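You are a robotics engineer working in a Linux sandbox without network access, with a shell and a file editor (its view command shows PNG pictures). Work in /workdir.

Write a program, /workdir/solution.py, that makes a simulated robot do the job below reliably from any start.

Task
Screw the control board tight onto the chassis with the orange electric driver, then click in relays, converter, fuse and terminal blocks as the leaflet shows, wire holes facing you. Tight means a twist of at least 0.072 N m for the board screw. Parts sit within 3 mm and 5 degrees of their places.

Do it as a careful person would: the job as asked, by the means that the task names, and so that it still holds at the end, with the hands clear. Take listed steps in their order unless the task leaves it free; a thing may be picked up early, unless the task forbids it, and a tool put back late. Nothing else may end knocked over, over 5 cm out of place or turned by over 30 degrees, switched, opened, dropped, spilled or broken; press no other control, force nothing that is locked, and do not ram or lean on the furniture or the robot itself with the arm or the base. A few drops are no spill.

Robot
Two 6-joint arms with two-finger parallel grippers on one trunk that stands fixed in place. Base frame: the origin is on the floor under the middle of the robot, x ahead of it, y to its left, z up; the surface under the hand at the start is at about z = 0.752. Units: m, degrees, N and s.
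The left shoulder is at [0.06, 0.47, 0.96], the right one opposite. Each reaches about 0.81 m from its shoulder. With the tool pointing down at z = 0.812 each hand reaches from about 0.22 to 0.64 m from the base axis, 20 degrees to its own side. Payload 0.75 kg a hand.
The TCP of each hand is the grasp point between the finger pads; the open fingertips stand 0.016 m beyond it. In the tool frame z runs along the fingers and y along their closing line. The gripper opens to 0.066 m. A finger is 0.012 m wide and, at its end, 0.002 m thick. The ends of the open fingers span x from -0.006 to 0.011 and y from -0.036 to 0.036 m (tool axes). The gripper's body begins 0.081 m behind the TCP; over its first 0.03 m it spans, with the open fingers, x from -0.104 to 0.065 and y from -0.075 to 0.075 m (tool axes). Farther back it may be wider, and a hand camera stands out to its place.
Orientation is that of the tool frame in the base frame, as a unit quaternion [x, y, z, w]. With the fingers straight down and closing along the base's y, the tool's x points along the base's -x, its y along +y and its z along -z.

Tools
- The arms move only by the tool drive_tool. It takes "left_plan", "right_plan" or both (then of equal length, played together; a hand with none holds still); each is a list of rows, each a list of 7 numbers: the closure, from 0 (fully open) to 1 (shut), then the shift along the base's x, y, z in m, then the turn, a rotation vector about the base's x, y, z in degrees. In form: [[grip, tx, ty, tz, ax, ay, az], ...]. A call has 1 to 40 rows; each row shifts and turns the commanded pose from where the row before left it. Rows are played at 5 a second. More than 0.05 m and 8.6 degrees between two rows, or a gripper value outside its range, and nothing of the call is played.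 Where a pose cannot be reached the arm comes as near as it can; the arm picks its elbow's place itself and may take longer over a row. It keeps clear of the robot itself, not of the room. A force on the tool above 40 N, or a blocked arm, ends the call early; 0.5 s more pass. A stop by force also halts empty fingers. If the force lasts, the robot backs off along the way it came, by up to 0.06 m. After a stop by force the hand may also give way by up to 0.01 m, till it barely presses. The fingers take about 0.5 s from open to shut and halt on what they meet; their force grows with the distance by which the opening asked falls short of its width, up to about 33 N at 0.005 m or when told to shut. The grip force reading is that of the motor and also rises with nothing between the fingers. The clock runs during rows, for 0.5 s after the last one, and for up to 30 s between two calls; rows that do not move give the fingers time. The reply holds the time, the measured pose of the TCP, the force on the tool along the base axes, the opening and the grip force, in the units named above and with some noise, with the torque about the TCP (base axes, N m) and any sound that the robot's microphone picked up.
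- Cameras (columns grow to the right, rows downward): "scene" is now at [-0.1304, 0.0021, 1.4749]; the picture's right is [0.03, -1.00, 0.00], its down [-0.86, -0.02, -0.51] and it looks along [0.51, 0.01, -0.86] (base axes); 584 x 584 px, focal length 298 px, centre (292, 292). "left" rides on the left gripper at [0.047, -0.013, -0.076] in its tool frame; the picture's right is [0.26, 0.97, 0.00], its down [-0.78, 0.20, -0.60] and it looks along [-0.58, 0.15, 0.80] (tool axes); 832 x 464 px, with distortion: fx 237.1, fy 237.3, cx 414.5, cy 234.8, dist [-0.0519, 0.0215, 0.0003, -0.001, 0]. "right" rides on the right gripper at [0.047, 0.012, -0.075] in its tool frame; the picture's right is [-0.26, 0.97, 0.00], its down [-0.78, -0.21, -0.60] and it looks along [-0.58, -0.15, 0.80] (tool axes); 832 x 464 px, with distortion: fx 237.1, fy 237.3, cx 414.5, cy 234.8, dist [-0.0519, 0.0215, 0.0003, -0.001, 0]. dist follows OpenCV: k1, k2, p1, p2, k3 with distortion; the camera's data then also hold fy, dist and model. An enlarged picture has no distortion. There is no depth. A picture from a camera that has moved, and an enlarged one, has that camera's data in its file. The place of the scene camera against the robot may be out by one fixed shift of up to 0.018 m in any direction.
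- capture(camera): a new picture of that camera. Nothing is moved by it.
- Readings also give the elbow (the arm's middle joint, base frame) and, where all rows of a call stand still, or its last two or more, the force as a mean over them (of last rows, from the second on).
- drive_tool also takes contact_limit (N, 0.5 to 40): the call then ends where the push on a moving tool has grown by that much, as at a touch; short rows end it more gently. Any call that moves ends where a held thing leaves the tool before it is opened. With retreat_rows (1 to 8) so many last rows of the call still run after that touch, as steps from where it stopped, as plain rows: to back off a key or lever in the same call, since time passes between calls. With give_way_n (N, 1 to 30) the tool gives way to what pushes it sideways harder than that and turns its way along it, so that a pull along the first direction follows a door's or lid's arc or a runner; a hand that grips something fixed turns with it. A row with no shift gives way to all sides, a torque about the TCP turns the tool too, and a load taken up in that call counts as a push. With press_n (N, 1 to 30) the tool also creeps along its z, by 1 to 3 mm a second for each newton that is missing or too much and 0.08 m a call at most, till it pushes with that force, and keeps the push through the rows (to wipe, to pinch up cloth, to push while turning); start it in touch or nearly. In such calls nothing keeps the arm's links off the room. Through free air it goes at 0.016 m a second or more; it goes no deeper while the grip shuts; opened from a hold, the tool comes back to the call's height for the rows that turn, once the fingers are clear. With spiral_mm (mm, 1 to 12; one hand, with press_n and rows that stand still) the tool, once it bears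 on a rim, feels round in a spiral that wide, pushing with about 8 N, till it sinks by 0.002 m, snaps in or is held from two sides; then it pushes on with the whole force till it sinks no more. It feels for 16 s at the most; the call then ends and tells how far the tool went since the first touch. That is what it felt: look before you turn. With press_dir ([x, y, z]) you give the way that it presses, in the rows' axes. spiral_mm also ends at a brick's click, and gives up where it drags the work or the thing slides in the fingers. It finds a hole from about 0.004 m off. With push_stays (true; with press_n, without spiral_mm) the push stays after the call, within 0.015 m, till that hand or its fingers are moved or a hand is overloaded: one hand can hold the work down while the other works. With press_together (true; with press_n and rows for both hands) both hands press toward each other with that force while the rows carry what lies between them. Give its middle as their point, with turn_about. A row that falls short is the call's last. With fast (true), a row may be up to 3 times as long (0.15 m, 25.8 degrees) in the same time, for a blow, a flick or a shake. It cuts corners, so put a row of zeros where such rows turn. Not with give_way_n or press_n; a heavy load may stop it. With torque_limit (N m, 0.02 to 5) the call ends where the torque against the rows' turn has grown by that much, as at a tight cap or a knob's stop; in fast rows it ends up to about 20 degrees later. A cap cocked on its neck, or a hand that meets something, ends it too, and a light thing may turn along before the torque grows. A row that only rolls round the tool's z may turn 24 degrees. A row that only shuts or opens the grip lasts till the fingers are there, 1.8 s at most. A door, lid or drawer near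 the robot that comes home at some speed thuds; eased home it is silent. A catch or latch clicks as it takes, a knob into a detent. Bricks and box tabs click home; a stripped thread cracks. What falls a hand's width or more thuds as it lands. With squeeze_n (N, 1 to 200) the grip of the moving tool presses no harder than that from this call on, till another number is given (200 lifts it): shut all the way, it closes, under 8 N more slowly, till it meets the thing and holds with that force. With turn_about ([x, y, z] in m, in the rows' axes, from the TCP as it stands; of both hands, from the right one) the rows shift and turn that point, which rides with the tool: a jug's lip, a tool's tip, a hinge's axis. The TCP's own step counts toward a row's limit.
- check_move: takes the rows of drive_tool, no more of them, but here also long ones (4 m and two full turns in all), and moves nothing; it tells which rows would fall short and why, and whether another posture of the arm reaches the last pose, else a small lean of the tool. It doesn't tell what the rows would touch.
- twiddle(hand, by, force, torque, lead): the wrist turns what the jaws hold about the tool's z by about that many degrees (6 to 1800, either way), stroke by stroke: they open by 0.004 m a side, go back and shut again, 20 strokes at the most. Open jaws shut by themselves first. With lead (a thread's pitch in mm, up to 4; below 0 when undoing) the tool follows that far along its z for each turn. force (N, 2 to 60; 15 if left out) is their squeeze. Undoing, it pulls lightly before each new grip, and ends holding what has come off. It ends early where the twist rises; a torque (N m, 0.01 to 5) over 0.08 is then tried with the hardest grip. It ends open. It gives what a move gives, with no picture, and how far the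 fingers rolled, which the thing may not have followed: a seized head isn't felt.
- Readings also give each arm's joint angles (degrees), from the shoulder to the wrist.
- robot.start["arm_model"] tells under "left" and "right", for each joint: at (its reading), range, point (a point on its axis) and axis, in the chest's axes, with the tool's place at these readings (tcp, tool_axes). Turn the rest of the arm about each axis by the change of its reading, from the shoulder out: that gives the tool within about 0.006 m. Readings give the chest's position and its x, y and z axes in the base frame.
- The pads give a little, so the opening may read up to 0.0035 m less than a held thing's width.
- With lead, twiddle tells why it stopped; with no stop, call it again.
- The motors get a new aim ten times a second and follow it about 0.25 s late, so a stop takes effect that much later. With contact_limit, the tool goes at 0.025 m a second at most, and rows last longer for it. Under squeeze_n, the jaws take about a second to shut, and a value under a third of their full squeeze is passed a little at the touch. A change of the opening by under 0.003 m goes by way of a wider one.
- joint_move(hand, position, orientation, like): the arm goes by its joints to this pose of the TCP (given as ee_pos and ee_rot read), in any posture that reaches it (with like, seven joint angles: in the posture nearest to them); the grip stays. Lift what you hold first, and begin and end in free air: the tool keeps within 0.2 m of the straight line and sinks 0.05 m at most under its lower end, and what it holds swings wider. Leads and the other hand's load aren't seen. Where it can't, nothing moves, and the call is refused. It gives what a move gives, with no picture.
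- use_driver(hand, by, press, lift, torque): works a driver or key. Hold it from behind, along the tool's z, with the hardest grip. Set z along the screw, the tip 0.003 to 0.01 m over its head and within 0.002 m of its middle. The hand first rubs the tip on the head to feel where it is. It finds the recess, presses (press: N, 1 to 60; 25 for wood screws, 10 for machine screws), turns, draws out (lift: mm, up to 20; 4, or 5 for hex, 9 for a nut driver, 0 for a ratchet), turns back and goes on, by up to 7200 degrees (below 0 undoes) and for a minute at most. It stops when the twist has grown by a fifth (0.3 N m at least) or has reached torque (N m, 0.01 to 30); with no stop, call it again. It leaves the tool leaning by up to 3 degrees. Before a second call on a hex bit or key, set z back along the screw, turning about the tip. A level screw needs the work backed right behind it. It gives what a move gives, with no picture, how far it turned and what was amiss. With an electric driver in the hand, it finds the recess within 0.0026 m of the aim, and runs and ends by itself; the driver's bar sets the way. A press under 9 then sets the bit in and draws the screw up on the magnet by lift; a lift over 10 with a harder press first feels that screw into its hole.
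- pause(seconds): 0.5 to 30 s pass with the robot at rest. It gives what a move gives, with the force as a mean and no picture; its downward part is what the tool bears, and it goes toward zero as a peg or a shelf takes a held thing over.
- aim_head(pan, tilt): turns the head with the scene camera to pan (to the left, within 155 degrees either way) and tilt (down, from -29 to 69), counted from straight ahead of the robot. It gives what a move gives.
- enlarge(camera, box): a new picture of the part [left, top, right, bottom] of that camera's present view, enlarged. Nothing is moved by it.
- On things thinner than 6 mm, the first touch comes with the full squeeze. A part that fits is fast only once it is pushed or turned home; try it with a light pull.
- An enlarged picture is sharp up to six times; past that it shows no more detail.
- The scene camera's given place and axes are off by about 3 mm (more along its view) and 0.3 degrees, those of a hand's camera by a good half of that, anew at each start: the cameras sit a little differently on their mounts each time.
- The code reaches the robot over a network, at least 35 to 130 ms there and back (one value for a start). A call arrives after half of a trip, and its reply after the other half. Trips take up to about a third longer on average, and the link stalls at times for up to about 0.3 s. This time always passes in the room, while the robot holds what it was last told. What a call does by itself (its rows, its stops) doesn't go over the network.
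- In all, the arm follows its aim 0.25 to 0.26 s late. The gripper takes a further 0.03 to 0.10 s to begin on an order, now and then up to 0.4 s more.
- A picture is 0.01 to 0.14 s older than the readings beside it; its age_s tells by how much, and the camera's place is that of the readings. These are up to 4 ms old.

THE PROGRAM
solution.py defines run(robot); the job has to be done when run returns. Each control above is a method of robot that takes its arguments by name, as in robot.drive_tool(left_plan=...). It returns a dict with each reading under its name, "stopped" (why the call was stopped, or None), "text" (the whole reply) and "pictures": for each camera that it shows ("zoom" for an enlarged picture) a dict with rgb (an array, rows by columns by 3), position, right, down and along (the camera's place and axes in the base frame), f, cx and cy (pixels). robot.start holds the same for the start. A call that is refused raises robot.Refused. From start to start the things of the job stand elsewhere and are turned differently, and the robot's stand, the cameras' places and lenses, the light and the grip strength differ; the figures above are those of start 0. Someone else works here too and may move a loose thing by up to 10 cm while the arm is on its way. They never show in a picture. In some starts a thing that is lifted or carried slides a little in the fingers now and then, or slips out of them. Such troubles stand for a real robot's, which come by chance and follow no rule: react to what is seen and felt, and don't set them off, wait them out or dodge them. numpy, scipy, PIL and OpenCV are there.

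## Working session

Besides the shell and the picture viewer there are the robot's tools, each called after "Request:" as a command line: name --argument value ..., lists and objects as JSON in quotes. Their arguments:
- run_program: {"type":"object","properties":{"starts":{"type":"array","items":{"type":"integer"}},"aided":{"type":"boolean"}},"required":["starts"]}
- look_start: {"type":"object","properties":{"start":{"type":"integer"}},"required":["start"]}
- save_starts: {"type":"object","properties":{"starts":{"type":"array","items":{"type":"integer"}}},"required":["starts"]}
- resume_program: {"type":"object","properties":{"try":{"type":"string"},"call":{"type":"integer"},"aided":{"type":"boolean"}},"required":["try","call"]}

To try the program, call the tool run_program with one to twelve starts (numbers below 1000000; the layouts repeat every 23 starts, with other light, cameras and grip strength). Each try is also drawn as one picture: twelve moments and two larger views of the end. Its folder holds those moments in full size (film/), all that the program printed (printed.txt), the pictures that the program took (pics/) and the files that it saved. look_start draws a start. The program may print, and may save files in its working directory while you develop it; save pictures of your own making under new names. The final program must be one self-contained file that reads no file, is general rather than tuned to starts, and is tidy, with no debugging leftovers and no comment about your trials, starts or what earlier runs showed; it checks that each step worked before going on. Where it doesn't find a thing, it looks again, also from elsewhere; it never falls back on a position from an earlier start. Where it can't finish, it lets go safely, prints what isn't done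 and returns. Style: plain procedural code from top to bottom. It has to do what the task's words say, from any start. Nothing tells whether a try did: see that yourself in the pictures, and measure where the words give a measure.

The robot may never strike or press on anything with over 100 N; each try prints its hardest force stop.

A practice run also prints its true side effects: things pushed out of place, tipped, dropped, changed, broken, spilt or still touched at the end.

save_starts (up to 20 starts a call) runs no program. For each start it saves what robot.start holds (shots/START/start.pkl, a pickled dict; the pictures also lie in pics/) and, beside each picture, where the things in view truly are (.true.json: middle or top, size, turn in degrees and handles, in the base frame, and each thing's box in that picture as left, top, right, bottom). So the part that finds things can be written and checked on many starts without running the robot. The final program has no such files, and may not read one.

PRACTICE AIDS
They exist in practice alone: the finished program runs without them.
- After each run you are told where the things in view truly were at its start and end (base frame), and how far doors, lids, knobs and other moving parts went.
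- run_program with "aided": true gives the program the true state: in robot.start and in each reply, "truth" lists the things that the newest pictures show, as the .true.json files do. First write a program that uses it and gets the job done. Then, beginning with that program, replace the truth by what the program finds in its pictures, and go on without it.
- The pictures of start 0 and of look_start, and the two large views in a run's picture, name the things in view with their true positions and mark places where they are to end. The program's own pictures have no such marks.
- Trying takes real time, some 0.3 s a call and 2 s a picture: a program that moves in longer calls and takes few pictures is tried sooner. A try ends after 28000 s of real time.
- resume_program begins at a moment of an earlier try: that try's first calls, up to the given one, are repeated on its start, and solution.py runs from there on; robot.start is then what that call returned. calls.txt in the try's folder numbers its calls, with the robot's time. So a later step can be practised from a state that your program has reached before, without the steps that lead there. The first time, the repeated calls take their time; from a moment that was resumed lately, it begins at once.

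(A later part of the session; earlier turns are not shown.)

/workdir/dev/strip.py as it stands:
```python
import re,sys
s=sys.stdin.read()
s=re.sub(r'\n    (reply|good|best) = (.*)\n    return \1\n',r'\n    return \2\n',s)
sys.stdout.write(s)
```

Request:
run_program --starts '[268,269,270,271,272,273,274,275,276,277,278,279]' --aided true

```text
start 268: the program ran to its end; ended at 1518 s after 1125 calls; force stops 0; side effects: none; picture: runs/051_start268/film.png
truly, at the start (base frame, m): control board middle [0.389, 0.331, 0.775], turned -100.0 degrees; board screw middle [0.359, -0.476, 0.75], turned -147.0 degrees; board screw middle [0.447, -0.268, 0.754], turned 106.0 degrees; board screw middle [0.543, -0.387, 0.75], turned 71.0 degrees; blue relay middle [0.504, 0.502, 0.757], turned -56.0 degrees; yellow relay middle [0.552, 0.23, 0.761], turned -90.0 degrees; yellow relay middle [0.684, 0.338, 0.757], turned -33.0 degrees; blue relay middle [0.605, 0.385, 0.761], turned -167.0 degrees; white converter middle [0.739, 0.386, 0.749], turned 175.0 degrees; red fuse carrier middle [0.619, 0.008, 0.753], turned -127.0 degrees; grey terminal block middle [0.34, -0.135, 0.751], turned 154.0 degrees; green terminal block middle [0.337, -0.381, 0.751], turned -48.0 degrees; orange terminal block middle [0.401, -0.222, 0.751], turned -94.0 degrees; relay tray middle [0.585, 0.32, 0.744], turned -90.0 degrees; control chassis middle [0.48, 0.0, 0.765], turned -90.0 degrees
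truly, at the end (base frame, m): control board middle [0.48, 0.0, 0.785], turned -90.0 degrees; board screw middle [0.543, 0.1, 0.766], turned 78.0 degrees; board screw middle [0.417, 0.1, 0.766], turned -74.0 degrees; blue relay middle [0.528, -0.056, 0.792], turned -90.0 degrees; yellow relay middle [0.528, 0.019, 0.792], turned -89.0 degrees; yellow relay middle [0.528, -0.019, 0.792], turned -89.0 degrees; blue relay middle [0.528, 0.056, 0.792], turned -90.0 degrees; white converter middle [0.478, 0.058, 0.784], turned -90.0 degrees; red fuse carrier middle [0.478, -0.055, 0.787], turned -91.0 degrees; grey terminal block middle [0.427, -0.006, 0.786], turned -90.0 degrees; green terminal block middle [0.423, 0.048, 0.786], turned -91.0 degrees; orange terminal block middle [0.401, -0.222, 0.751], turned -94.0 degrees
truly, parts that move: way bar (green end pushed in: it drives in; red: o slides from -5 (shut) to 5 (open) mm: 5 at the start, 5 to 5 on the way, 5 at the end; electric cross screwdriver shaft turns from 0 (shut) to 360 (open) degrees: -0 at the start, -14833 to -0 on the way, -14833 at the end
done 21 of 23
While DROP yellow relay 0.31 [0.67 0.29 0.84] 490
While trying to click in the yellow relay at (48.3, 19): the yellow relay has left the left hand
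While DROP converter 0.68 [0.47 0.06 0.83] 624
While trying to click in the converter at (-1.8, 58.1): the converter has left the left hand
While DROP grey terminal block 1.0 [ 0.42 -0.01  0.8 ] 757
While trying to click in the grey terminal block at (-57, -6): the grey terminal block has left the right hand
While trying to click in the grey terminal block at (-57, -6): no grey terminal block is to be seen
While trying to click in the grey terminal block at (-57, -6): no grey terminal block is to be seen
While trying to click in the grey terminal block at (-57, -6): no grey terminal block is to be seen
While trying to click in the grey terminal block at (-57, -6): no grey terminal block is to be seen
While trying to click in the grey terminal block at (-57, -6): no grey terminal block is to be seen

start 269: the program ran to its end; ended at 994 s after 775 calls; force stops 0; side effects: none; picture: runs/051_start269/film.png
truly, at the start (base frame, m): control board middle [0.389, 0.288, 0.775], turned -81.0 degrees; board screw middle [0.445, -0.286, 0.754], turned -20.0 degrees; board screw middle [0.318, -0.195, 0.75], turned -44.0 degrees; board screw middle [0.304, -0.084, 0.75], turned -172.0 degrees; board screw middle [0.472, -0.389, 0.754], turned 14.0 degrees; blue relay middle [0.424, 0.461, 0.757], turned 113.0 degrees; yellow relay middle [0.612, 0.125, 0.757], turned -172.0 degrees; yellow relay middle [0.708, 0.395, 0.757], turned 157.0 degrees; blue relay middle [0.708, 0.255, 0.757], turned 122.0 degrees; white converter middle [0.568, 0.354, 0.753], turned 142.0 degrees; red fuse carrier middle [0.612, -0.037, 0.753], turned 91.0 degrees; grey terminal block middle [0.42, -0.171, 0.751], turned 32.0 degrees; green terminal block middle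 [0.543, -0.311, 0.751], turned 169.0 degrees; orange terminal block middle [0.317, -0.369, 0.751], turned -138.0 degrees; control chassis middle [0.48, 0.0, 0.765], turned -90.0 degrees; electric cross screwdriver middle [0.624, -0.288, 0.899], turned -90.0 degrees
truly, at the end (base frame, m): control board middle [0.48, 0.0, 0.785], turned -90.0 degrees; board screw middle [0.417, 0.1, 0.766], turned -152.0 degrees; board screw middle [0.417, -0.1, 0.766], turned -131.0 degrees; board screw middle [0.543, 0.1, 0.766], turned 130.0 degrees; board screw middle [0.543, -0.1, 0.766], turned -136.0 degrees; blue relay middle [0.528, 0.056, 0.792], turned -90.0 degrees; yellow relay middle [0.528, 0.019, 0.792], turned -90.0 degrees; yellow relay middle [0.528, -0.019, 0.792], turned -90.0 degrees; blue relay middle [0.528, -0.056, 0.792], turned -90.0 degrees; white converter middle [0.478, 0.058, 0.784], turned -90.0 degrees; red fuse carrier middle [0.478, -0.055, 0.787], turned -90.0 degrees; grey terminal block middle [0.42, -0.171, 0.751], turned 32.0 degrees; green terminal block middle [0.422, 0.048, 0.787], turned -90.0 degrees; orange terminal block middle [0.317, -0.369, 0.751], turned -138.0 degrees
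truly, parts that move: way bar (green end pushed in: it drives in; red: o slides from -5 (shut) to 5 (open) mm: 5 at the start, 5 to 5 on the way, 5 at the end; electric cross screwdriver shaft turns from 0 (shut) to 360 (open) degrees: -0 at the start, -11621.9 to -0 on the way, -11621.9 at the end
done 20 of 23
While trying to seat the board: the board doesn't lie flat on its posts
While DROP blue relay 0.03 [0.42 0.46 0.79] 430
While trying to click in the blue relay at (48.3, 56.3): the blue relay has left the left hand
While DROP yellow relay 0.72 [0.53 0.07 0.84] 482
While trying to click in the yellow relay at (48.3, 19): the yellow relay has left the left hand
While DROP green terminal block 1.0 [0.42 0.05 0.8 ] 717
While trying to click in the green terminal block at (-57, 48): the green terminal block has left the right hand
While trying to click in the green terminal block at (-57, 48): the wire holes of the green terminal block aren't to be seen
While trying to click in the green terminal block at (-57, 48): the wire holes of the green terminal block aren't to be seen
While trying to click in the green terminal block at (-57, 48): the wire holes of the green terminal block aren't to be seen
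While trying to click in the green terminal block at (-57, 48): the wire holes of the green terminal block aren't to be seen
While trying to click in the green terminal block at (-57, 48): the wire holes of the green terminal block aren't to be seen

start 270: the program ran to its end; ended at 1239 s after 922 calls; force stops 0; side effects: none; picture: runs/051_start270/film.png
truly, at the start (base frame, m): control board middle [0.401, 0.355, 0.775], turned -75.0 degrees; board screw middle [0.356, -0.368, 0.75], turned -115.0 degrees; board screw middle [0.541, -0.235, 0.75], turned 124.0 degrees; board screw middle [0.458, -0.337, 0.754], turned 156.0 degrees; blue relay middle [0.631, 0.078, 0.757], turned 20.0 degrees; yellow relay middle [0.602, 0.299, 0.761], turned 173.0 degrees; yellow relay middle [0.459, 0.557, 0.757], turned -83.0 degrees; blue relay middle [0.612, 0.55, 0.757], turned 130.0 degrees; white converter middle [0.58, 0.386, 0.753], turned 98.0 degrees; red fuse carrier middle [0.637, 0.18, 0.753], turned -104.0 degrees; grey terminal block middle [0.633, 0.031, 0.751], turned 113.0 degrees; green terminal block middle [0.548, -0.329, 0.751], turned -142.0 degrees; orange terminal block middle [0.315, -0.309, 0.751], turned 104.0 degrees; control chassis middle [0.48, 0.05, 0.765], turned -90.0 degrees; electric cross screwdriver middle [0.624, -0.238, 0.899], turned -90.0 degrees; relay tray middle [0.611, 0.361, 0.744], turned -99.0 degrees
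truly, at the end (base frame, m): control board middle [0.48, 0.05, 0.785], turned -90.0 degrees; board screw middle [0.543, -0.05, 0.766], turned 7.0 degrees; blue relay middle [0.528, -0.006, 0.792], turned -90.0 degrees; yellow relay middle [0.528, 0.031, 0.792], turned -90.0 degrees; yellow relay middle [0.528, 0.069, 0.792], turned -90.0 degrees; blue relay middle [0.528, 0.106, 0.792], turned -90.0 degrees; white converter middle [0.478, 0.108, 0.784], turned -90.0 degrees; red fuse carrier middle [0.478, -0.005, 0.787], turned -90.0 degrees; grey terminal block middle [0.423, 0.044, 0.786], turned -90.0 degrees; green terminal block middle [0.423, 0.098, 0.786], turned -90.0 degrees; orange terminal block middle [0.423, -0.002, 0.786], turned -90.0 degrees; board rest middle [0.401, 0.355, 0.75], turned -75.0 degrees
truly, parts that move: way bar (green end pushed in: it drives in; red: o slides from -5 (shut) to 5 (open) mm: 5 at the start, 5 to 5 on the way, 5 at the end; electric cross screwdriver shaft turns from 0 (shut) to 360 (open) degrees: -0 at the start, -13035.8 to -0 on the way, -13035.8 at the end
done 23 of 23
While trying to seat the board: the board has left the left hand
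While DROP converter 0.36 [0.56 0.3  0.85] 672
While trying to click in the converter at (-1.8, 58.1): the converter has left the left hand
While DROP fuse 0.89 [ 0.48 -0.01  0.82] 726
While trying to click in the fuse at (-1.8, -55.3): the fuse has left the left hand
While DROP orange terminal block 1.0 [ 0.42 -0.    0.8 ] 837
While trying to click in the orange terminal block at (-57, -52.2): the orange terminal block has left the right hand

start 271: the program ran to its end; ended at 1089 s after 796 calls; force stops 0; side effects: none; picture: runs/051_start271/film.png
truly, at the start (base frame, m): control board middle [0.356, 0.31, 0.775], turned -78.0 degrees; board screw middle [0.455, -0.438, 0.75], turned -148.0 degrees; board screw middle [0.539, -0.178, 0.75], turned 35.0 degrees; board screw middle [0.48, -0.265, 0.75], turned 180.0 degrees; board screw middle [0.299, -0.399, 0.75], turned -24.0 degrees; blue relay middle [0.273, 0.139, 0.757], turned 0.0 degrees; yellow relay middle [0.566, 0.247, 0.761], turned 24.0 degrees; yellow relay middle [0.594, 0.503, 0.757], turned 14.0 degrees; blue relay middle [0.707, 0.292, 0.757], turned -68.0 degrees; white converter middle [0.582, 0.093, 0.749], turned -163.0 degrees; red fuse carrier middle [0.609, -0.008, 0.753], turned -74.0 degrees; grey terminal block middle [0.498, -0.33, 0.751], turned -60.0 degrees; green terminal block middle [0.573, -0.104, 0.751], turned 68.0 degrees; orange terminal block middle [0.503, -0.408, 0.751], turned 66.0 degrees; control chassis middle [0.43, 0.0, 0.765], turned -90.0 degrees; electric cross screwdriver middle [0.574, -0.287, 0.899], turned -90.0 degrees
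truly, at the end (base frame, m): control board middle [0.429, 0.001, 0.785], turned -90.0 degrees; board screw middle [0.493, 0.1, 0.766], turned 49.0 degrees; board screw middle [0.367, -0.1, 0.766], turned -97.0 degrees; blue relay middle [0.477, 0.057, 0.793], turned -90.0 degrees; yellow relay middle [0.477, 0.019, 0.792], turned -90.0 degrees; yellow relay middle [0.477, -0.018, 0.792], turned -89.0 degrees; blue relay middle [0.477, -0.056, 0.792], turned -90.0 degrees; white converter middle [0.428, 0.059, 0.784], turned -91.0 degrees; red fuse carrier middle [0.427, -0.054, 0.787], turned -90.0 degrees; grey terminal block middle [0.372, -0.005, 0.786], turned -90.0 degrees; green terminal block middle [0.373, 0.049, 0.786], turned -90.0 degrees; orange terminal block middle [0.372, -0.051, 0.786], turned -90.0 degrees
truly, parts that move: way bar (green end pushed in: it drives in; red: o slides from -5 (shut) to 5 (open) mm: 5 at the start, 5 to 5 on the way, 5 at the end; electric cross screwdriver shaft turns from 0 (shut) to 360 (open) degrees: -0 at the start, -14974.2 to -0 on the way, -14974.2 at the end
done 23 of 23
While DROP blue relay 1.0 [0.47 0.06 0.8 ] 417
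While DROP yellow relay 0.62 [0.56 0.18 0.85] 471
While trying to click in the yellow relay at (48.3, 19): the yellow relay has left the left hand
While DROP green terminal block 0.08 [ 0.57 -0.1   0.78] 673
While trying to click in the green terminal block at (-57, 48): the green terminal block has left the right hand

start 272: the program ran to its end; ended at 977 s after 750 calls; force stops 0; side effects: none; picture: runs/051_start272/film.png
truly, at the start (base frame, m): control board middle [0.413, 0.45, 0.775], turned -87.0 degrees; board screw middle [0.354, -0.049, 0.75], turned -52.0 degrees; board screw middle [0.355, -0.016, 0.75], turned -103.0 degrees; board screw middle [0.421, -0.109, 0.75], turned 180.0 degrees; board screw middle [0.571, -0.068, 0.75], turned 171.0 degrees; blue relay middle [0.523, 0.645, 0.757], turned -32.0 degrees; yellow relay middle [0.736, 0.394, 0.757], turned -145.0 degrees; yellow relay middle [0.605, 0.417, 0.761], turned -121.0 degrees; blue relay middle [0.559, 0.511, 0.761], turned -47.0 degrees; white converter middle [0.642, 0.196, 0.749], turned 131.0 degrees; red fuse carrier middle [0.339, 0.17, 0.753], turned -140.0 degrees; grey terminal block middle [0.358, -0.276, 0.751], turned -72.0 degrees; green terminal block middle [0.48, -0.387, 0.751], turned 179.0 degrees; orange terminal block middle [0.546, -0.337, 0.751], turned 41.0 degrees; control chassis middle [0.48, 0.1, 0.765], turned -90.0 degrees; relay tray middle [0.585, 0.42, 0.744], turned -90.0 degrees
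truly, at the end (base frame, m): control board middle [0.48, 0.101, 0.785], turned -90.0 degrees; board screw middle [0.543, 0.001, 0.766], turned 92.0 degrees; blue relay middle [0.529, 0.044, 0.793], turned -91.0 degrees; yellow relay middle [0.528, 0.081, 0.792], turned -90.0 degrees; yellow relay middle [0.528, 0.119, 0.792], turned -90.0 degrees; blue relay middle [0.528, 0.156, 0.792], turned -90.0 degrees; white converter middle [0.478, 0.159, 0.784], turned -91.0 degrees; red fuse carrier middle [0.326, -0.055, 0.746], turned 179.0 degrees; grey terminal block middle [0.358, -0.276, 0.751], turned -72.0 degrees; green terminal block middle [0.48, -0.387, 0.751], turned 179.0 degrees; orange terminal block middle [0.546, -0.337, 0.751], turned 41.0 degrees; board rest middle [0.413, 0.45, 0.75], turned -87.0 degrees
truly, parts that move: way bar (green end pushed in: it drives in; red: o slides from -5 (shut) to 5 (open) mm: 5 at the start, 5 to 5 on the way, 5 at the end; electric cross screwdriver shaft turns from 0 (shut) to 360 (open) degrees: -0 at the start, -16086.1 to -0 on the way, -16086.1 at the end
done 19 of 23
While trying to click in the blue relay at (48.3, 56.3): the blue relay isn't where it was seen
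While DROP blue relay 1.0 [0.53 0.15 0.8 ] 412
While trying to click in the blue relay at (48.3, 56.3): the blue relay has left the left hand
While DROP fuse 0.54 [0.42 0.1  0.85] 651
While trying to click in the fuse at (-1.8, -55.3): the fuse has left the left hand
While trying to click in the fuse at (-1.8, -55.3): the fuse doesn't sit well in the hand
While trying to click in the fuse at (-1.8, -55.3): the fuse doesn't come down to the bench there
While trying to click in the fuse at (-1.8, -55.3): the fuse doesn't come down to the bench there
While trying to click in the fuse at (-1.8, -55.3): the fuse doesn't come down to the bench there
While trying to click in the fuse at (-1.8, -55.3): the fuse doesn't come down to the bench there
While clearing the left hand: the fuse doesn't come down to the bench there
While clearing the left hand: the fuse doesn't come down to the bench there

start 273: the program ran to its end; ended at 1156 s after 846 calls; force stops 0; side effects: none; picture: runs/051_start273/film.png
truly, at the start (base frame, m): control board middle [0.421, 0.313, 0.775], turned -91.0 degrees; board screw middle [0.605, -0.184, 0.75], turned 127.0 degrees; board screw middle [0.395, -0.387, 0.75], turned 137.0 degrees; board screw middle [0.298, -0.28, 0.75], turned 43.0 degrees; board screw middle [0.527, -0.282, 0.75], turned 41.0 degrees; blue relay middle [0.604, 0.402, 0.761], turned 92.0 degrees; yellow relay middle [0.614, 0.22, 0.761], turned -138.0 degrees; yellow relay middle [0.597, 0.534, 0.757], turned 5.0 degrees; blue relay middle [0.754, 0.329, 0.757], turned 103.0 degrees; white converter middle [0.681, 0.448, 0.749], turned 61.0 degrees; red fuse carrier middle [0.574, 0.173, 0.753], turned -43.0 degrees; grey terminal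 block middle [0.351, -0.116, 0.751], turned -123.0 degrees; green terminal block middle [0.396, -0.313, 0.751], turned 176.0 degrees; orange terminal block middle [0.364, -0.163, 0.751], turned 155.0 degrees; control chassis middle [0.48, 0.0, 0.765], turned -90.0 degrees; electric cross screwdriver middle [0.624, -0.288, 0.899], turned -90.0 degrees
truly, at the end (base frame, m): control board middle [0.479, 0.0, 0.785], turned -90.0 degrees; board screw middle [0.543, -0.1, 0.766], turned -139.0 degrees; blue relay middle [0.529, 0.056, 0.793], turned -91.0 degrees; yellow relay middle [0.527, 0.019, 0.792], turned -90.0 degrees; yellow relay middle [0.527, -0.018, 0.792], turned -90.0 degrees; blue relay middle [0.527, -0.056, 0.793], turned -90.0 degrees; white converter middle [0.477, 0.058, 0.784], turned -90.0 degrees; red fuse carrier middle [0.477, -0.055, 0.787], turned -90.0 degrees; grey terminal block middle [0.422, -0.006, 0.786], turned -90.0 degrees; green terminal block middle [0.422, 0.048, 0.786], turned -91.0 degrees; orange terminal block middle [0.422, -0.052, 0.786], turned -90.0 degrees
truly, parts that move: way bar (green end pushed in: it drives in; red: o slides from -5 (shut) to 5 (open) mm: 5 at the start, 5 to 5 on the way, 5 at the end; electric cross screwdriver shaft turns from 0 (shut) to 360 (open) degrees: -0 at the start, -19156.3 to -0 on the way, -19156.3 at the end
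done 23 of 23
While DROP converter 1.0 [0.48 0.06 0.8 ] 601
While trying to click in the converter at (-1.8, 58.1): the converter has left the left hand
While DROP fuse 0.37 [0.57 0.11 0.85] 654
While trying to click in the fuse at (-1.8, -55.3): the fuse has left the left hand
While DROP orange terminal block 0.49 [ 0.4  -0.11  0.81] 775
While trying to click in the orange terminal block at (-57, -52.2): the orange terminal block has left the right hand

start 274: the program ran to its end; ended at 1300 s after 974 calls; force stops 0; side effects: none; picture: runs/051_start274/film.png
truly, at the start (base frame, m): control board middle [0.347, 0.181, 0.775], turned -92.0 degrees; board screw middle [0.556, -0.222, 0.75], turned 173.0 degrees; board screw middle [0.287, -0.614, 0.75], turned -37.0 degrees; board screw middle [0.29, -0.283, 0.75], turned -136.0 degrees; board screw middle [0.483, -0.327, 0.75], turned -36.0 degrees; blue relay middle [0.56, -0.045, 0.757], turned 179.0 degrees; yellow relay middle [0.616, -0.146, 0.757], turned -172.0 degrees; yellow relay middle [0.588, 0.307, 0.757], turned -172.0 degrees; blue relay middle [0.633, 0.08, 0.757], turned 7.0 degrees; white converter middle [0.499, 0.2, 0.753], turned -34.0 degrees; red fuse carrier middle [0.292, -0.017, 0.753], turned 6.0 degrees; grey terminal block middle [0.274, -0.511, 0.751], turned -12.0 degrees; green terminal block middle [0.61, -0.248, 0.751], turned -33.0 degrees; orange terminal block middle [0.341, -0.538, 0.751], turned 129.0 degrees; control chassis middle [0.43, -0.15, 0.765], turned -90.0 degrees; electric cross screwdriver middle [0.574, -0.437, 0.899], turned -90.0 degrees
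truly, at the end (base frame, m): control board middle [0.429, -0.15, 0.785], turned -90.0 degrees; board screw middle [0.367, -0.05, 0.766], turned 157.0 degrees; board screw middle [0.493, -0.25, 0.766], turned -162.0 degrees; blue relay middle [0.477, -0.094, 0.792], turned 90.0 degrees; yellow relay middle [0.477, -0.131, 0.792], turned -91.0 degrees; yellow relay middle [0.477, -0.169, 0.792], turned -90.0 degrees; blue relay middle [0.477, -0.206, 0.792], turned -90.0 degrees; white converter middle [0.427, -0.092, 0.784], turned -90.0 degrees; red fuse carrier middle [0.428, -0.205, 0.787], turned -90.0 degrees; grey terminal block middle [0.372, -0.156, 0.786], turned -89.0 degrees; green terminal block middle [0.372, -0.102, 0.786], turned -90.0 degrees; orange terminal block middle [0.373, -0.202, 0.786], turned -90.0 degrees; cross screwdriver middle [0.575, -0.524, 0.841], turned -90.0 degrees; electric cross screwdriver middle [0.573, -0.44, 0.899], turned -91.0 degrees; terminal tray middle [0.415, -0.47, 0.744], turned -90.0 degrees; way bar (green end pushed in: it drives in; red: o middle [0.569, -0.439, 0.848], slid to 0.005 (shut -0.005, open 0.005)
truly, parts that move: way bar (green end pushed in: it drives in; red: o slides from -5 (shut) to 5 (open) mm: 5 at the start, 5 to 5 on the way, 5 at the end; electric cross screwdriver shaft turns from 0 (shut) to 360 (open) degrees: -0 at the start, -15285 to -0 on the way, -15285 at the end
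done 23 of 23
While DROP blue relay 1.0 [ 0.48 -0.09  0.81] 369
While trying to click in the blue relay at (48.3, 56.3): the blue relay has left the right hand
While trying to click in the blue relay at (48.3, 56.3): something is in the way of the right hand
While trying to click in the blue relay at (48.3, 56.3): something is in the way of the right hand
While trying to click in the blue relay at (48.3, 56.3): the blue relay doesn't come into a hand the right way
While trying to click in the blue relay at (48.3, 56.3): the blue relay doesn't sit home
While DROP converter 0.73 [ 0.47 -0.03  0.84] 747
While trying to click in the converter at (-1.8, 58.1): the converter has left the left hand
While DROP grey terminal block 0.02 [ 0.28 -0.51  0.79] 898
While trying to click in the grey terminal block at (-57, -6): the grey terminal block has left the right hand

start 275: the program ran to its end; ended at 1163 s after 919 calls; force stops 0; side effects: none; picture: runs/051_start275/film.png
truly, at the start (base frame, m): control board middle [0.418, 0.306, 0.775], turned -93.0 degrees; board screw middle [0.308, -0.248, 0.75], turned -52.0 degrees; board screw middle [0.444, -0.372, 0.754], turned 179.0 degrees; board screw middle [0.482, -0.173, 0.75], turned -24.0 degrees; blue relay middle [0.327, 0.135, 0.757], turned 115.0 degrees; yellow relay middle [0.609, 0.337, 0.761], turned 84.0 degrees; yellow relay middle [0.604, 0.405, 0.761], turned -68.0 degrees; blue relay middle [0.746, 0.246, 0.757], turned -147.0 degrees; white converter middle [0.705, 0.384, 0.749], turned 56.0 degrees; red fuse carrier middle [0.323, -0.008, 0.753], turned 6.0 degrees; grey terminal block middle [0.338, -0.385, 0.751], turned -14.0 degrees; green terminal block middle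 [0.631, -0.164, 0.751], turned 154.0 degrees; orange terminal block middle [0.475, -0.394, 0.755], turned 4.0 degrees; control chassis middle [0.48, 0.0, 0.765], turned -90.0 degrees; electric cross screwdriver middle [0.624, -0.288, 0.899], turned -90.0 degrees; way bar (green end pushed in: it drives in; red: o middle [0.619, -0.288, 0.848], slid to 0.005 (shut -0.005, open 0.005)
truly, at the end (base frame, m): control board middle [0.48, 0.0, 0.785], turned -90.0 degrees; board screw middle [0.417, -0.1, 0.766], turned -132.0 degrees; board screw middle [0.543, -0.1, 0.766], turned -51.0 degrees; board screw middle [0.417, 0.1, 0.766], turned 163.0 degrees; board screw middle [0.543, 0.1, 0.766], turned -82.0 degrees; blue relay middle [0.528, 0.057, 0.792], turned -90.0 degrees; yellow relay middle [0.528, -0.019, 0.792], turned -90.0 degrees; yellow relay middle [0.528, 0.02, 0.792], turned -90.0 degrees; blue relay middle [0.528, -0.056, 0.792], turned -90.0 degrees; white converter middle [0.478, 0.058, 0.784], turned -90.0 degrees; red fuse carrier middle [0.478, -0.055, 0.787], turned -90.0 degrees; grey terminal block middle [0.338, -0.385, 0.751], turned -14.0 degrees; green terminal block middle [0.42, 0.038, 0.792], turned -91.0 degrees; orange terminal block middle [0.475, -0.394, 0.755], turned 4.0 degrees
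truly, parts that move: way bar (green end pushed in: it drives in; red: o slides from -5 (shut) to 5 (open) mm: 5 at the start, 5 to 5 on the way, 5 at the end; electric cross screwdriver shaft turns from 0 (shut) to 360 (open) degrees: -0 at the start, -13926.3 to 0.2 on the way, -13926.3 at the end
done 20 of 23
While DROP converter 1.0 [0.33 0.06 0.76] 625
While trying to click in the converter at (-1.8, 58.1): the converter has left the left hand
While DROP green terminal block 0.83 [0.42 0.04 0.87] 712
While trying to click in the green terminal block at (-57, 48): the green terminal block has left the right hand
While trying to click in the green terminal block at (-57, 48): the green terminal block isn't where it was seen
While trying to click in the green terminal block at (-57, 48): no green terminal block is to be seen
While trying to click in the green terminal block at (-57, 48): the green terminal block isn't where it was seen
While trying to click in the green terminal block at (-57, 48): no green terminal block is to be seen
While trying to click in the green terminal block at (-57, 48): the green terminal block isn't where it was seen

start 276: the program ran to its end; ended at 1036 s after 780 calls; force stops 0; side effects: none; picture: runs/051_start276/film.png
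truly, at the start (base frame, m): control board middle [0.374, 0.239, 0.775], turned -86.0 degrees; board screw middle [0.487, -0.31, 0.75], turned 18.0 degrees; board screw middle [0.313, -0.168, 0.75], turned 0.0 degrees; board screw middle [0.329, -0.235, 0.75], turned 98.0 degrees; board screw middle [0.499, -0.431, 0.75], turned 150.0 degrees; blue relay middle [0.425, 0.432, 0.757], turned 49.0 degrees; yellow relay middle [0.588, 0.327, 0.761], turned -63.0 degrees; yellow relay middle [0.499, 0.501, 0.757], turned -95.0 degrees; blue relay middle [0.273, -0.005, 0.757], turned 63.0 degrees; white converter middle [0.594, 0.108, 0.749], turned 131.0 degrees; red fuse carrier middle [0.702, 0.248, 0.753], turned -32.0 degrees; grey terminal block middle [0.561, -0.081, 0.751], turned -171.0 degrees; green terminal block middle [0.376, -0.221, 0.751], turned 4.0 degrees; orange terminal block middle [0.589, -0.192, 0.751], turned -65.0 degrees; control chassis middle [0.43, -0.05, 0.765], turned -90.0 degrees; electric cross screwdriver middle [0.574, -0.338, 0.899], turned -90.0 degrees
truly, at the end (base frame, m): control board middle [0.43, -0.05, 0.785], turned -90.0 degrees; board screw middle [0.493, 0.05, 0.766], turned 21.0 degrees; board screw middle [0.367, -0.15, 0.766], turned -45.0 degrees; board screw middle [0.367, 0.05, 0.766], turned -44.0 degrees; board screw middle [0.493, -0.15, 0.766], turned -97.0 degrees; blue relay middle [0.477, 0.006, 0.792], turned -90.0 degrees; yellow relay middle [0.478, -0.069, 0.792], turned -90.0 degrees; yellow relay middle [0.478, -0.031, 0.792], turned -90.0 degrees; blue relay middle [0.478, -0.106, 0.792], turned -89.0 degrees; white converter middle [0.428, 0.008, 0.784], turned -90.0 degrees; red fuse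 carrier middle [0.428, -0.105, 0.787], turned -89.0 degrees; grey terminal block middle [0.373, -0.057, 0.786], turned -90.0 degrees; green terminal block middle [0.373, -0.003, 0.786], turned -90.0 degrees; orange terminal block middle [0.373, -0.103, 0.786], turned -90.0 degrees; cross screwdriver middle [0.575, -0.424, 0.841], turned -90.0 degrees
truly, parts that move: way bar (green end pushed in: it drives in; red: o slides from -5 (shut) to 5 (open) mm: 5 at the start, 5 to 5 on the way, 5 at the end; electric cross screwdriver shaft turns from 0 (shut) to 360 (open) degrees: -0 at the start, -14946.5 to -0 on the way, -14946.5 at the end
done 23 of 23
While DROP blue relay 1.0 [ 0.47 -0.    0.8 ] 392
While trying to click in the blue relay at (48.3, 56.3): the blue relay has left the left hand
While trying to click in the blue relay at (48.3, -56.3): the blue relay isn't where it was seen
While DROP converter 0.31 [0.56 0.11 0.8 ] 544
While trying to click in the converter at (-1.8, 58.1): the converter has left the left hand
While DROP green terminal block 0.67 [ 0.37 -0.07  0.85] 667
While trying to click in the green terminal block at (-57, 48): the green terminal block has left the right hand

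start 277: the program ran to its end; ended at 1071 s after 900 calls; force stops 0; side effects: none; picture: runs/051_start277/film.png
truly, at the start (base frame, m): control board middle [0.448, 0.295, 0.775], turned -102.0 degrees; board screw middle [0.377, -0.092, 0.75], turned 133.0 degrees; board screw middle [0.458, -0.408, 0.75], turned 139.0 degrees; board screw middle [0.368, 0.062, 0.75], turned 137.0 degrees; board screw middle [0.44, -0.443, 0.75], turned 134.0 degrees; blue relay middle [0.688, 0.117, 0.757], turned 98.0 degrees; yellow relay middle [0.398, 0.012, 0.757], turned -17.0 degrees; yellow relay middle [0.75, 0.306, 0.757], turned -28.0 degrees; blue relay middle [0.614, 0.486, 0.757], turned 141.0 degrees; white converter middle [0.626, 0.346, 0.753], turned 25.0 degrees; red fuse carrier middle [0.535, 0.497, 0.753], turned 112.0 degrees; grey terminal block middle [0.45, -0.238, 0.751], turned -22.0 degrees; green terminal block middle [0.507, -0.213, 0.755], turned -118.0 degrees; orange terminal block middle [0.366, -0.14, 0.751], turned 171.0 degrees; control chassis middle [0.53, 0.0, 0.765], turned -90.0 degrees; terminal tray middle [0.516, -0.271, 0.744], turned -90.0 degrees
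truly, at the end (base frame, m): control board middle [0.53, 0.0, 0.785], turned -90.0 degrees; board screw middle [0.593, 0.1, 0.766], turned 48.0 degrees; board screw middle [0.467, 0.1, 0.766], turned -33.0 degrees; blue relay middle [0.578, 0.056, 0.792], turned -90.0 degrees; yellow relay middle [0.578, 0.019, 0.792], turned -90.0 degrees; yellow relay middle [0.578, -0.019, 0.792], turned -91.0 degrees; blue relay middle [0.461, 0.192, 0.757], turned -164.0 degrees; white converter middle [0.626, 0.346, 0.753], turned 25.0 degrees; red fuse carrier middle [0.535, 0.497, 0.753], turned 112.0 degrees; grey terminal block middle [0.45, -0.238, 0.751], turned -22.0 degrees; green terminal block middle [0.507, -0.213, 0.755], turned -118.0 degrees; orange terminal block middle [0.366, -0.14, 0.751], turned 171.0 degrees
truly, parts that move: way bar (green end pushed in: it drives in; red: o slides from -5 (shut) to 5 (open) mm: 5 at the start, 5 to 5 on the way, 5 at the end
done 17 of 23
While DROP blue relay 0.64 [0.49 0.19 0.78] 446
While trying to click in the blue relay at (48.3, 56.3): the blue relay has left the left hand
While trying to click in the blue relay at (48.3, -56.3): the blue relay isn't where it was seen
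While trying to click in the blue relay at (48.3, -56.3): the blue relay isn't where it was seen
While trying to click in the blue relay at (48.3, -56.3): no blue relay is to be seen
While trying to click in the blue relay at (48.3, -56.3): the blue relay isn't where it was seen
While trying to click in the blue relay at (48.3, -56.3): the blue relay isn't where it was seen
While trying to click in the blue relay at (48.3, -56.3): no blue relay is to be seen

start 278: the program ran to its end; ended at 1130 s after 827 calls; force stops 0; side effects: none; picture: runs/051_start278/film.png
truly, at the start (base frame, m): control board middle [0.351, 0.364, 0.775], turned -96.0 degrees; board screw middle [0.389, -0.276, 0.747], turned 98.0 degrees; board screw middle [0.262, -0.013, 0.75], turned 18.0 degrees; board screw middle [0.49, -0.229, 0.75], turned -129.0 degrees; board screw middle [0.574, -0.07, 0.75], turned -171.0 degrees; blue relay middle [0.57, 0.473, 0.761], turned 161.0 degrees; yellow relay middle [0.51, 0.415, 0.761], turned 159.0 degrees; yellow relay middle [0.566, 0.252, 0.757], turned 103.0 degrees; blue relay middle [0.597, -0.001, 0.757], turned -41.0 degrees; white converter middle [0.425, 0.638, 0.749], turned -74.0 degrees; red fuse carrier middle [0.605, 0.175, 0.753], turned 163.0 degrees; grey terminal block middle [0.302, -0.048, 0.751], turned 101.0 degrees; green terminal block middle [0.296, -0.378, 0.751], turned 133.0 degrees; orange terminal block middle [0.359, -0.106, 0.751], turned -35.0 degrees; relay tray middle [0.535, 0.42, 0.744], turned -90.0 degrees; electric cross screwdriver middle [0.574, -0.187, 0.899], turned -90.0 degrees
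truly, at the end (base frame, m): control board middle [0.43, 0.101, 0.785], turned -90.0 degrees; board screw middle [0.493, 0.001, 0.766], turned 159.0 degrees; blue relay middle [0.478, 0.157, 0.792], turned -90.0 degrees; yellow relay middle [0.478, 0.12, 0.792], turned -89.0 degrees; yellow relay middle [0.478, 0.082, 0.792], turned -90.0 degrees; blue relay middle [0.478, 0.045, 0.792], turned -90.0 degrees; white converter middle [0.428, 0.159, 0.784], turned -90.0 degrees; red fuse carrier middle [0.428, 0.046, 0.787], turned -90.0 degrees; grey terminal block middle [0.373, 0.095, 0.786], turned -90.0 degrees; green terminal block middle [0.373, 0.149, 0.786], turned -90.0 degrees; orange terminal block middle [0.373, 0.049, 0.786], turned -90.0 degrees; board rest middle [0.351, 0.364, 0.75], turned -96.0 degrees
truly, parts that move: way bar (green end pushed in: it drives in; red: o slides from -5 (shut) to 5 (open) mm: 5 at the start, 5 to 5 on the way, 5 at the end; electric cross screwdriver shaft turns from 0 (shut) to 360 (open) degrees: -0 at the start, -12387.5 to -0 on the way, -12387.5 at the end
done 23 of 23
While trying to seat the board: the board doesn't lie flat on its posts
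While DROP yellow relay 1.0 [0.48 0.12 0.81] 510
While trying to click in the yellow relay at (48.3, 19): the yellow relay has left the left hand
While DROP fuse 0.27 [0.58 0.16 0.85] 645
While trying to click in the fuse at (-1.8, -55.3): the fuse has left the left hand
While DROP orange terminal block 0.58 [ 0.37 -0.02  0.82] 785
While trying to click in the orange terminal block at (-57, -52.2): the orange terminal block has left the right hand

start 279: the program ran to its end; ended at 1057 s after 807 calls; force stops 0; side effects: none; picture: runs/051_start279/film.png
truly, at the start (base frame, m): control board middle [0.393, 0.323, 0.775], turned -92.0 degrees; board screw middle [0.29, 0.099, 0.75], turned -83.0 degrees; board screw middle [0.395, -0.485, 0.75], turned -31.0 degrees; board screw middle [0.304, -0.357, 0.75], turned -3.0 degrees; board screw middle [0.391, -0.434, 0.75], turned -54.0 degrees; blue relay middle [0.604, 0.318, 0.761], turned 101.0 degrees; yellow relay middle [0.626, 0.091, 0.757], turned -141.0 degrees; yellow relay middle [0.457, 0.462, 0.757], turned 89.0 degrees; blue relay middle [0.549, 0.365, 0.761], turned 28.0 degrees; white converter middle [0.698, 0.192, 0.749], turned 34.0 degrees; red fuse carrier middle [0.592, 0.515, 0.753], turned -117.0 degrees; grey terminal block middle [0.328, -0.049, 0.751], turned 106.0 degrees; green terminal block middle [0.548, -0.383, 0.751], turned -69.0 degrees; orange terminal block middle [0.508, -0.179, 0.751], turned -85.0 degrees; electric cross screwdriver middle [0.624, -0.287, 0.899], turned -90.0 degrees; terminal tray middle [0.465, -0.32, 0.744], turned -90.0 degrees
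truly, at the end (base frame, m): control board middle [0.479, 0.0, 0.785], turned -90.0 degrees; board screw middle [0.542, 0.1, 0.766], turned 178.0 degrees; board screw middle [0.417, -0.1, 0.766], turned -112.0 degrees; board screw middle [0.543, -0.1, 0.766], turned -71.0 degrees; blue relay middle [0.527, -0.056, 0.792], turned -90.0 degrees; yellow relay middle [0.527, 0.019, 0.792], turned -90.0 degrees; yellow relay middle [0.527, -0.019, 0.792], turned -90.0 degrees; blue relay middle [0.527, 0.056, 0.792], turned -90.0 degrees; white converter middle [0.477, 0.058, 0.784], turned -90.0 degrees; red fuse carrier middle [0.478, -0.055, 0.787], turned -90.0 degrees; grey terminal block middle [0.422, -0.006, 0.786], turned -90.0 degrees; green terminal block middle [0.422, 0.048, 0.786], turned -90.0 degrees; orange terminal block middle [0.422, -0.052, 0.786], turned -90.0 degrees
truly, parts that move: way bar (green end pushed in: it drives in; red: o slides from -5 (shut) to 5 (open) mm: 5 at the start, 5 to 5 on the way, 5 at the end; electric cross screwdriver shaft turns from 0 (shut) to 360 (open) degrees: -0 at the start, -14357.6 to -0 on the way, -14357.6 at the end
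done 23 of 23
While DROP yellow relay 0.43 [0.49 0.28 0.84] 447
While trying to click in the yellow relay at (48.3, 19): the yellow relay has left the left hand
While DROP converter 0.27 [0.69 0.21 0.8 ] 605
While trying to click in the converter at (-1.8, 58.1): the converter has left the left hand
While DROP fuse 1.0 [ 0.47 -0.06  0.8 ] 676
While trying to click in the fuse at (-1.8, -55.3): the fuse has left the left hand
```

```bash
cd /workdir && ls && wc -l src/* && cat final.sh && cat build.sh
```

```text
build.sh
d.sh
dev
final.sh
o.sh
pics
pp.py
rp.py
runs
shots
sk.py
solution.py
src
start0
view
    88 src/a_geo.py
   134 src/b_arm.py
   266 src/c_vis.py
   163 src/d_models.py
   210 src/e_look.py
   325 src/f_move.py
   431 src/g_find.py
   221 src/h_plan.py
   367 src/i_hand.py
   419 src/j_steps.py
   149 src/z_run.py
  2773 total
#!/bin/bash
cd /workdir && cat src/[a-z]_*.py | grep -v '# DEV$' | python3 dev/strip.py > solution.py && python3 -c "exec(open('solution.py').read())" && wc -l solution.py && awk 'length>120{print FILENAME": "FNR": "length}' solution.py
#!/bin/bash
# build.sh <dev script>: development build
cd /workdir && cat src/[a-z]_*.py dev/hooks.py "$@" > solution.py && python3 -c "import ast;ast.parse(open('solution.py').read())" && python3 -c "exec(open('solution.py').read())"
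```

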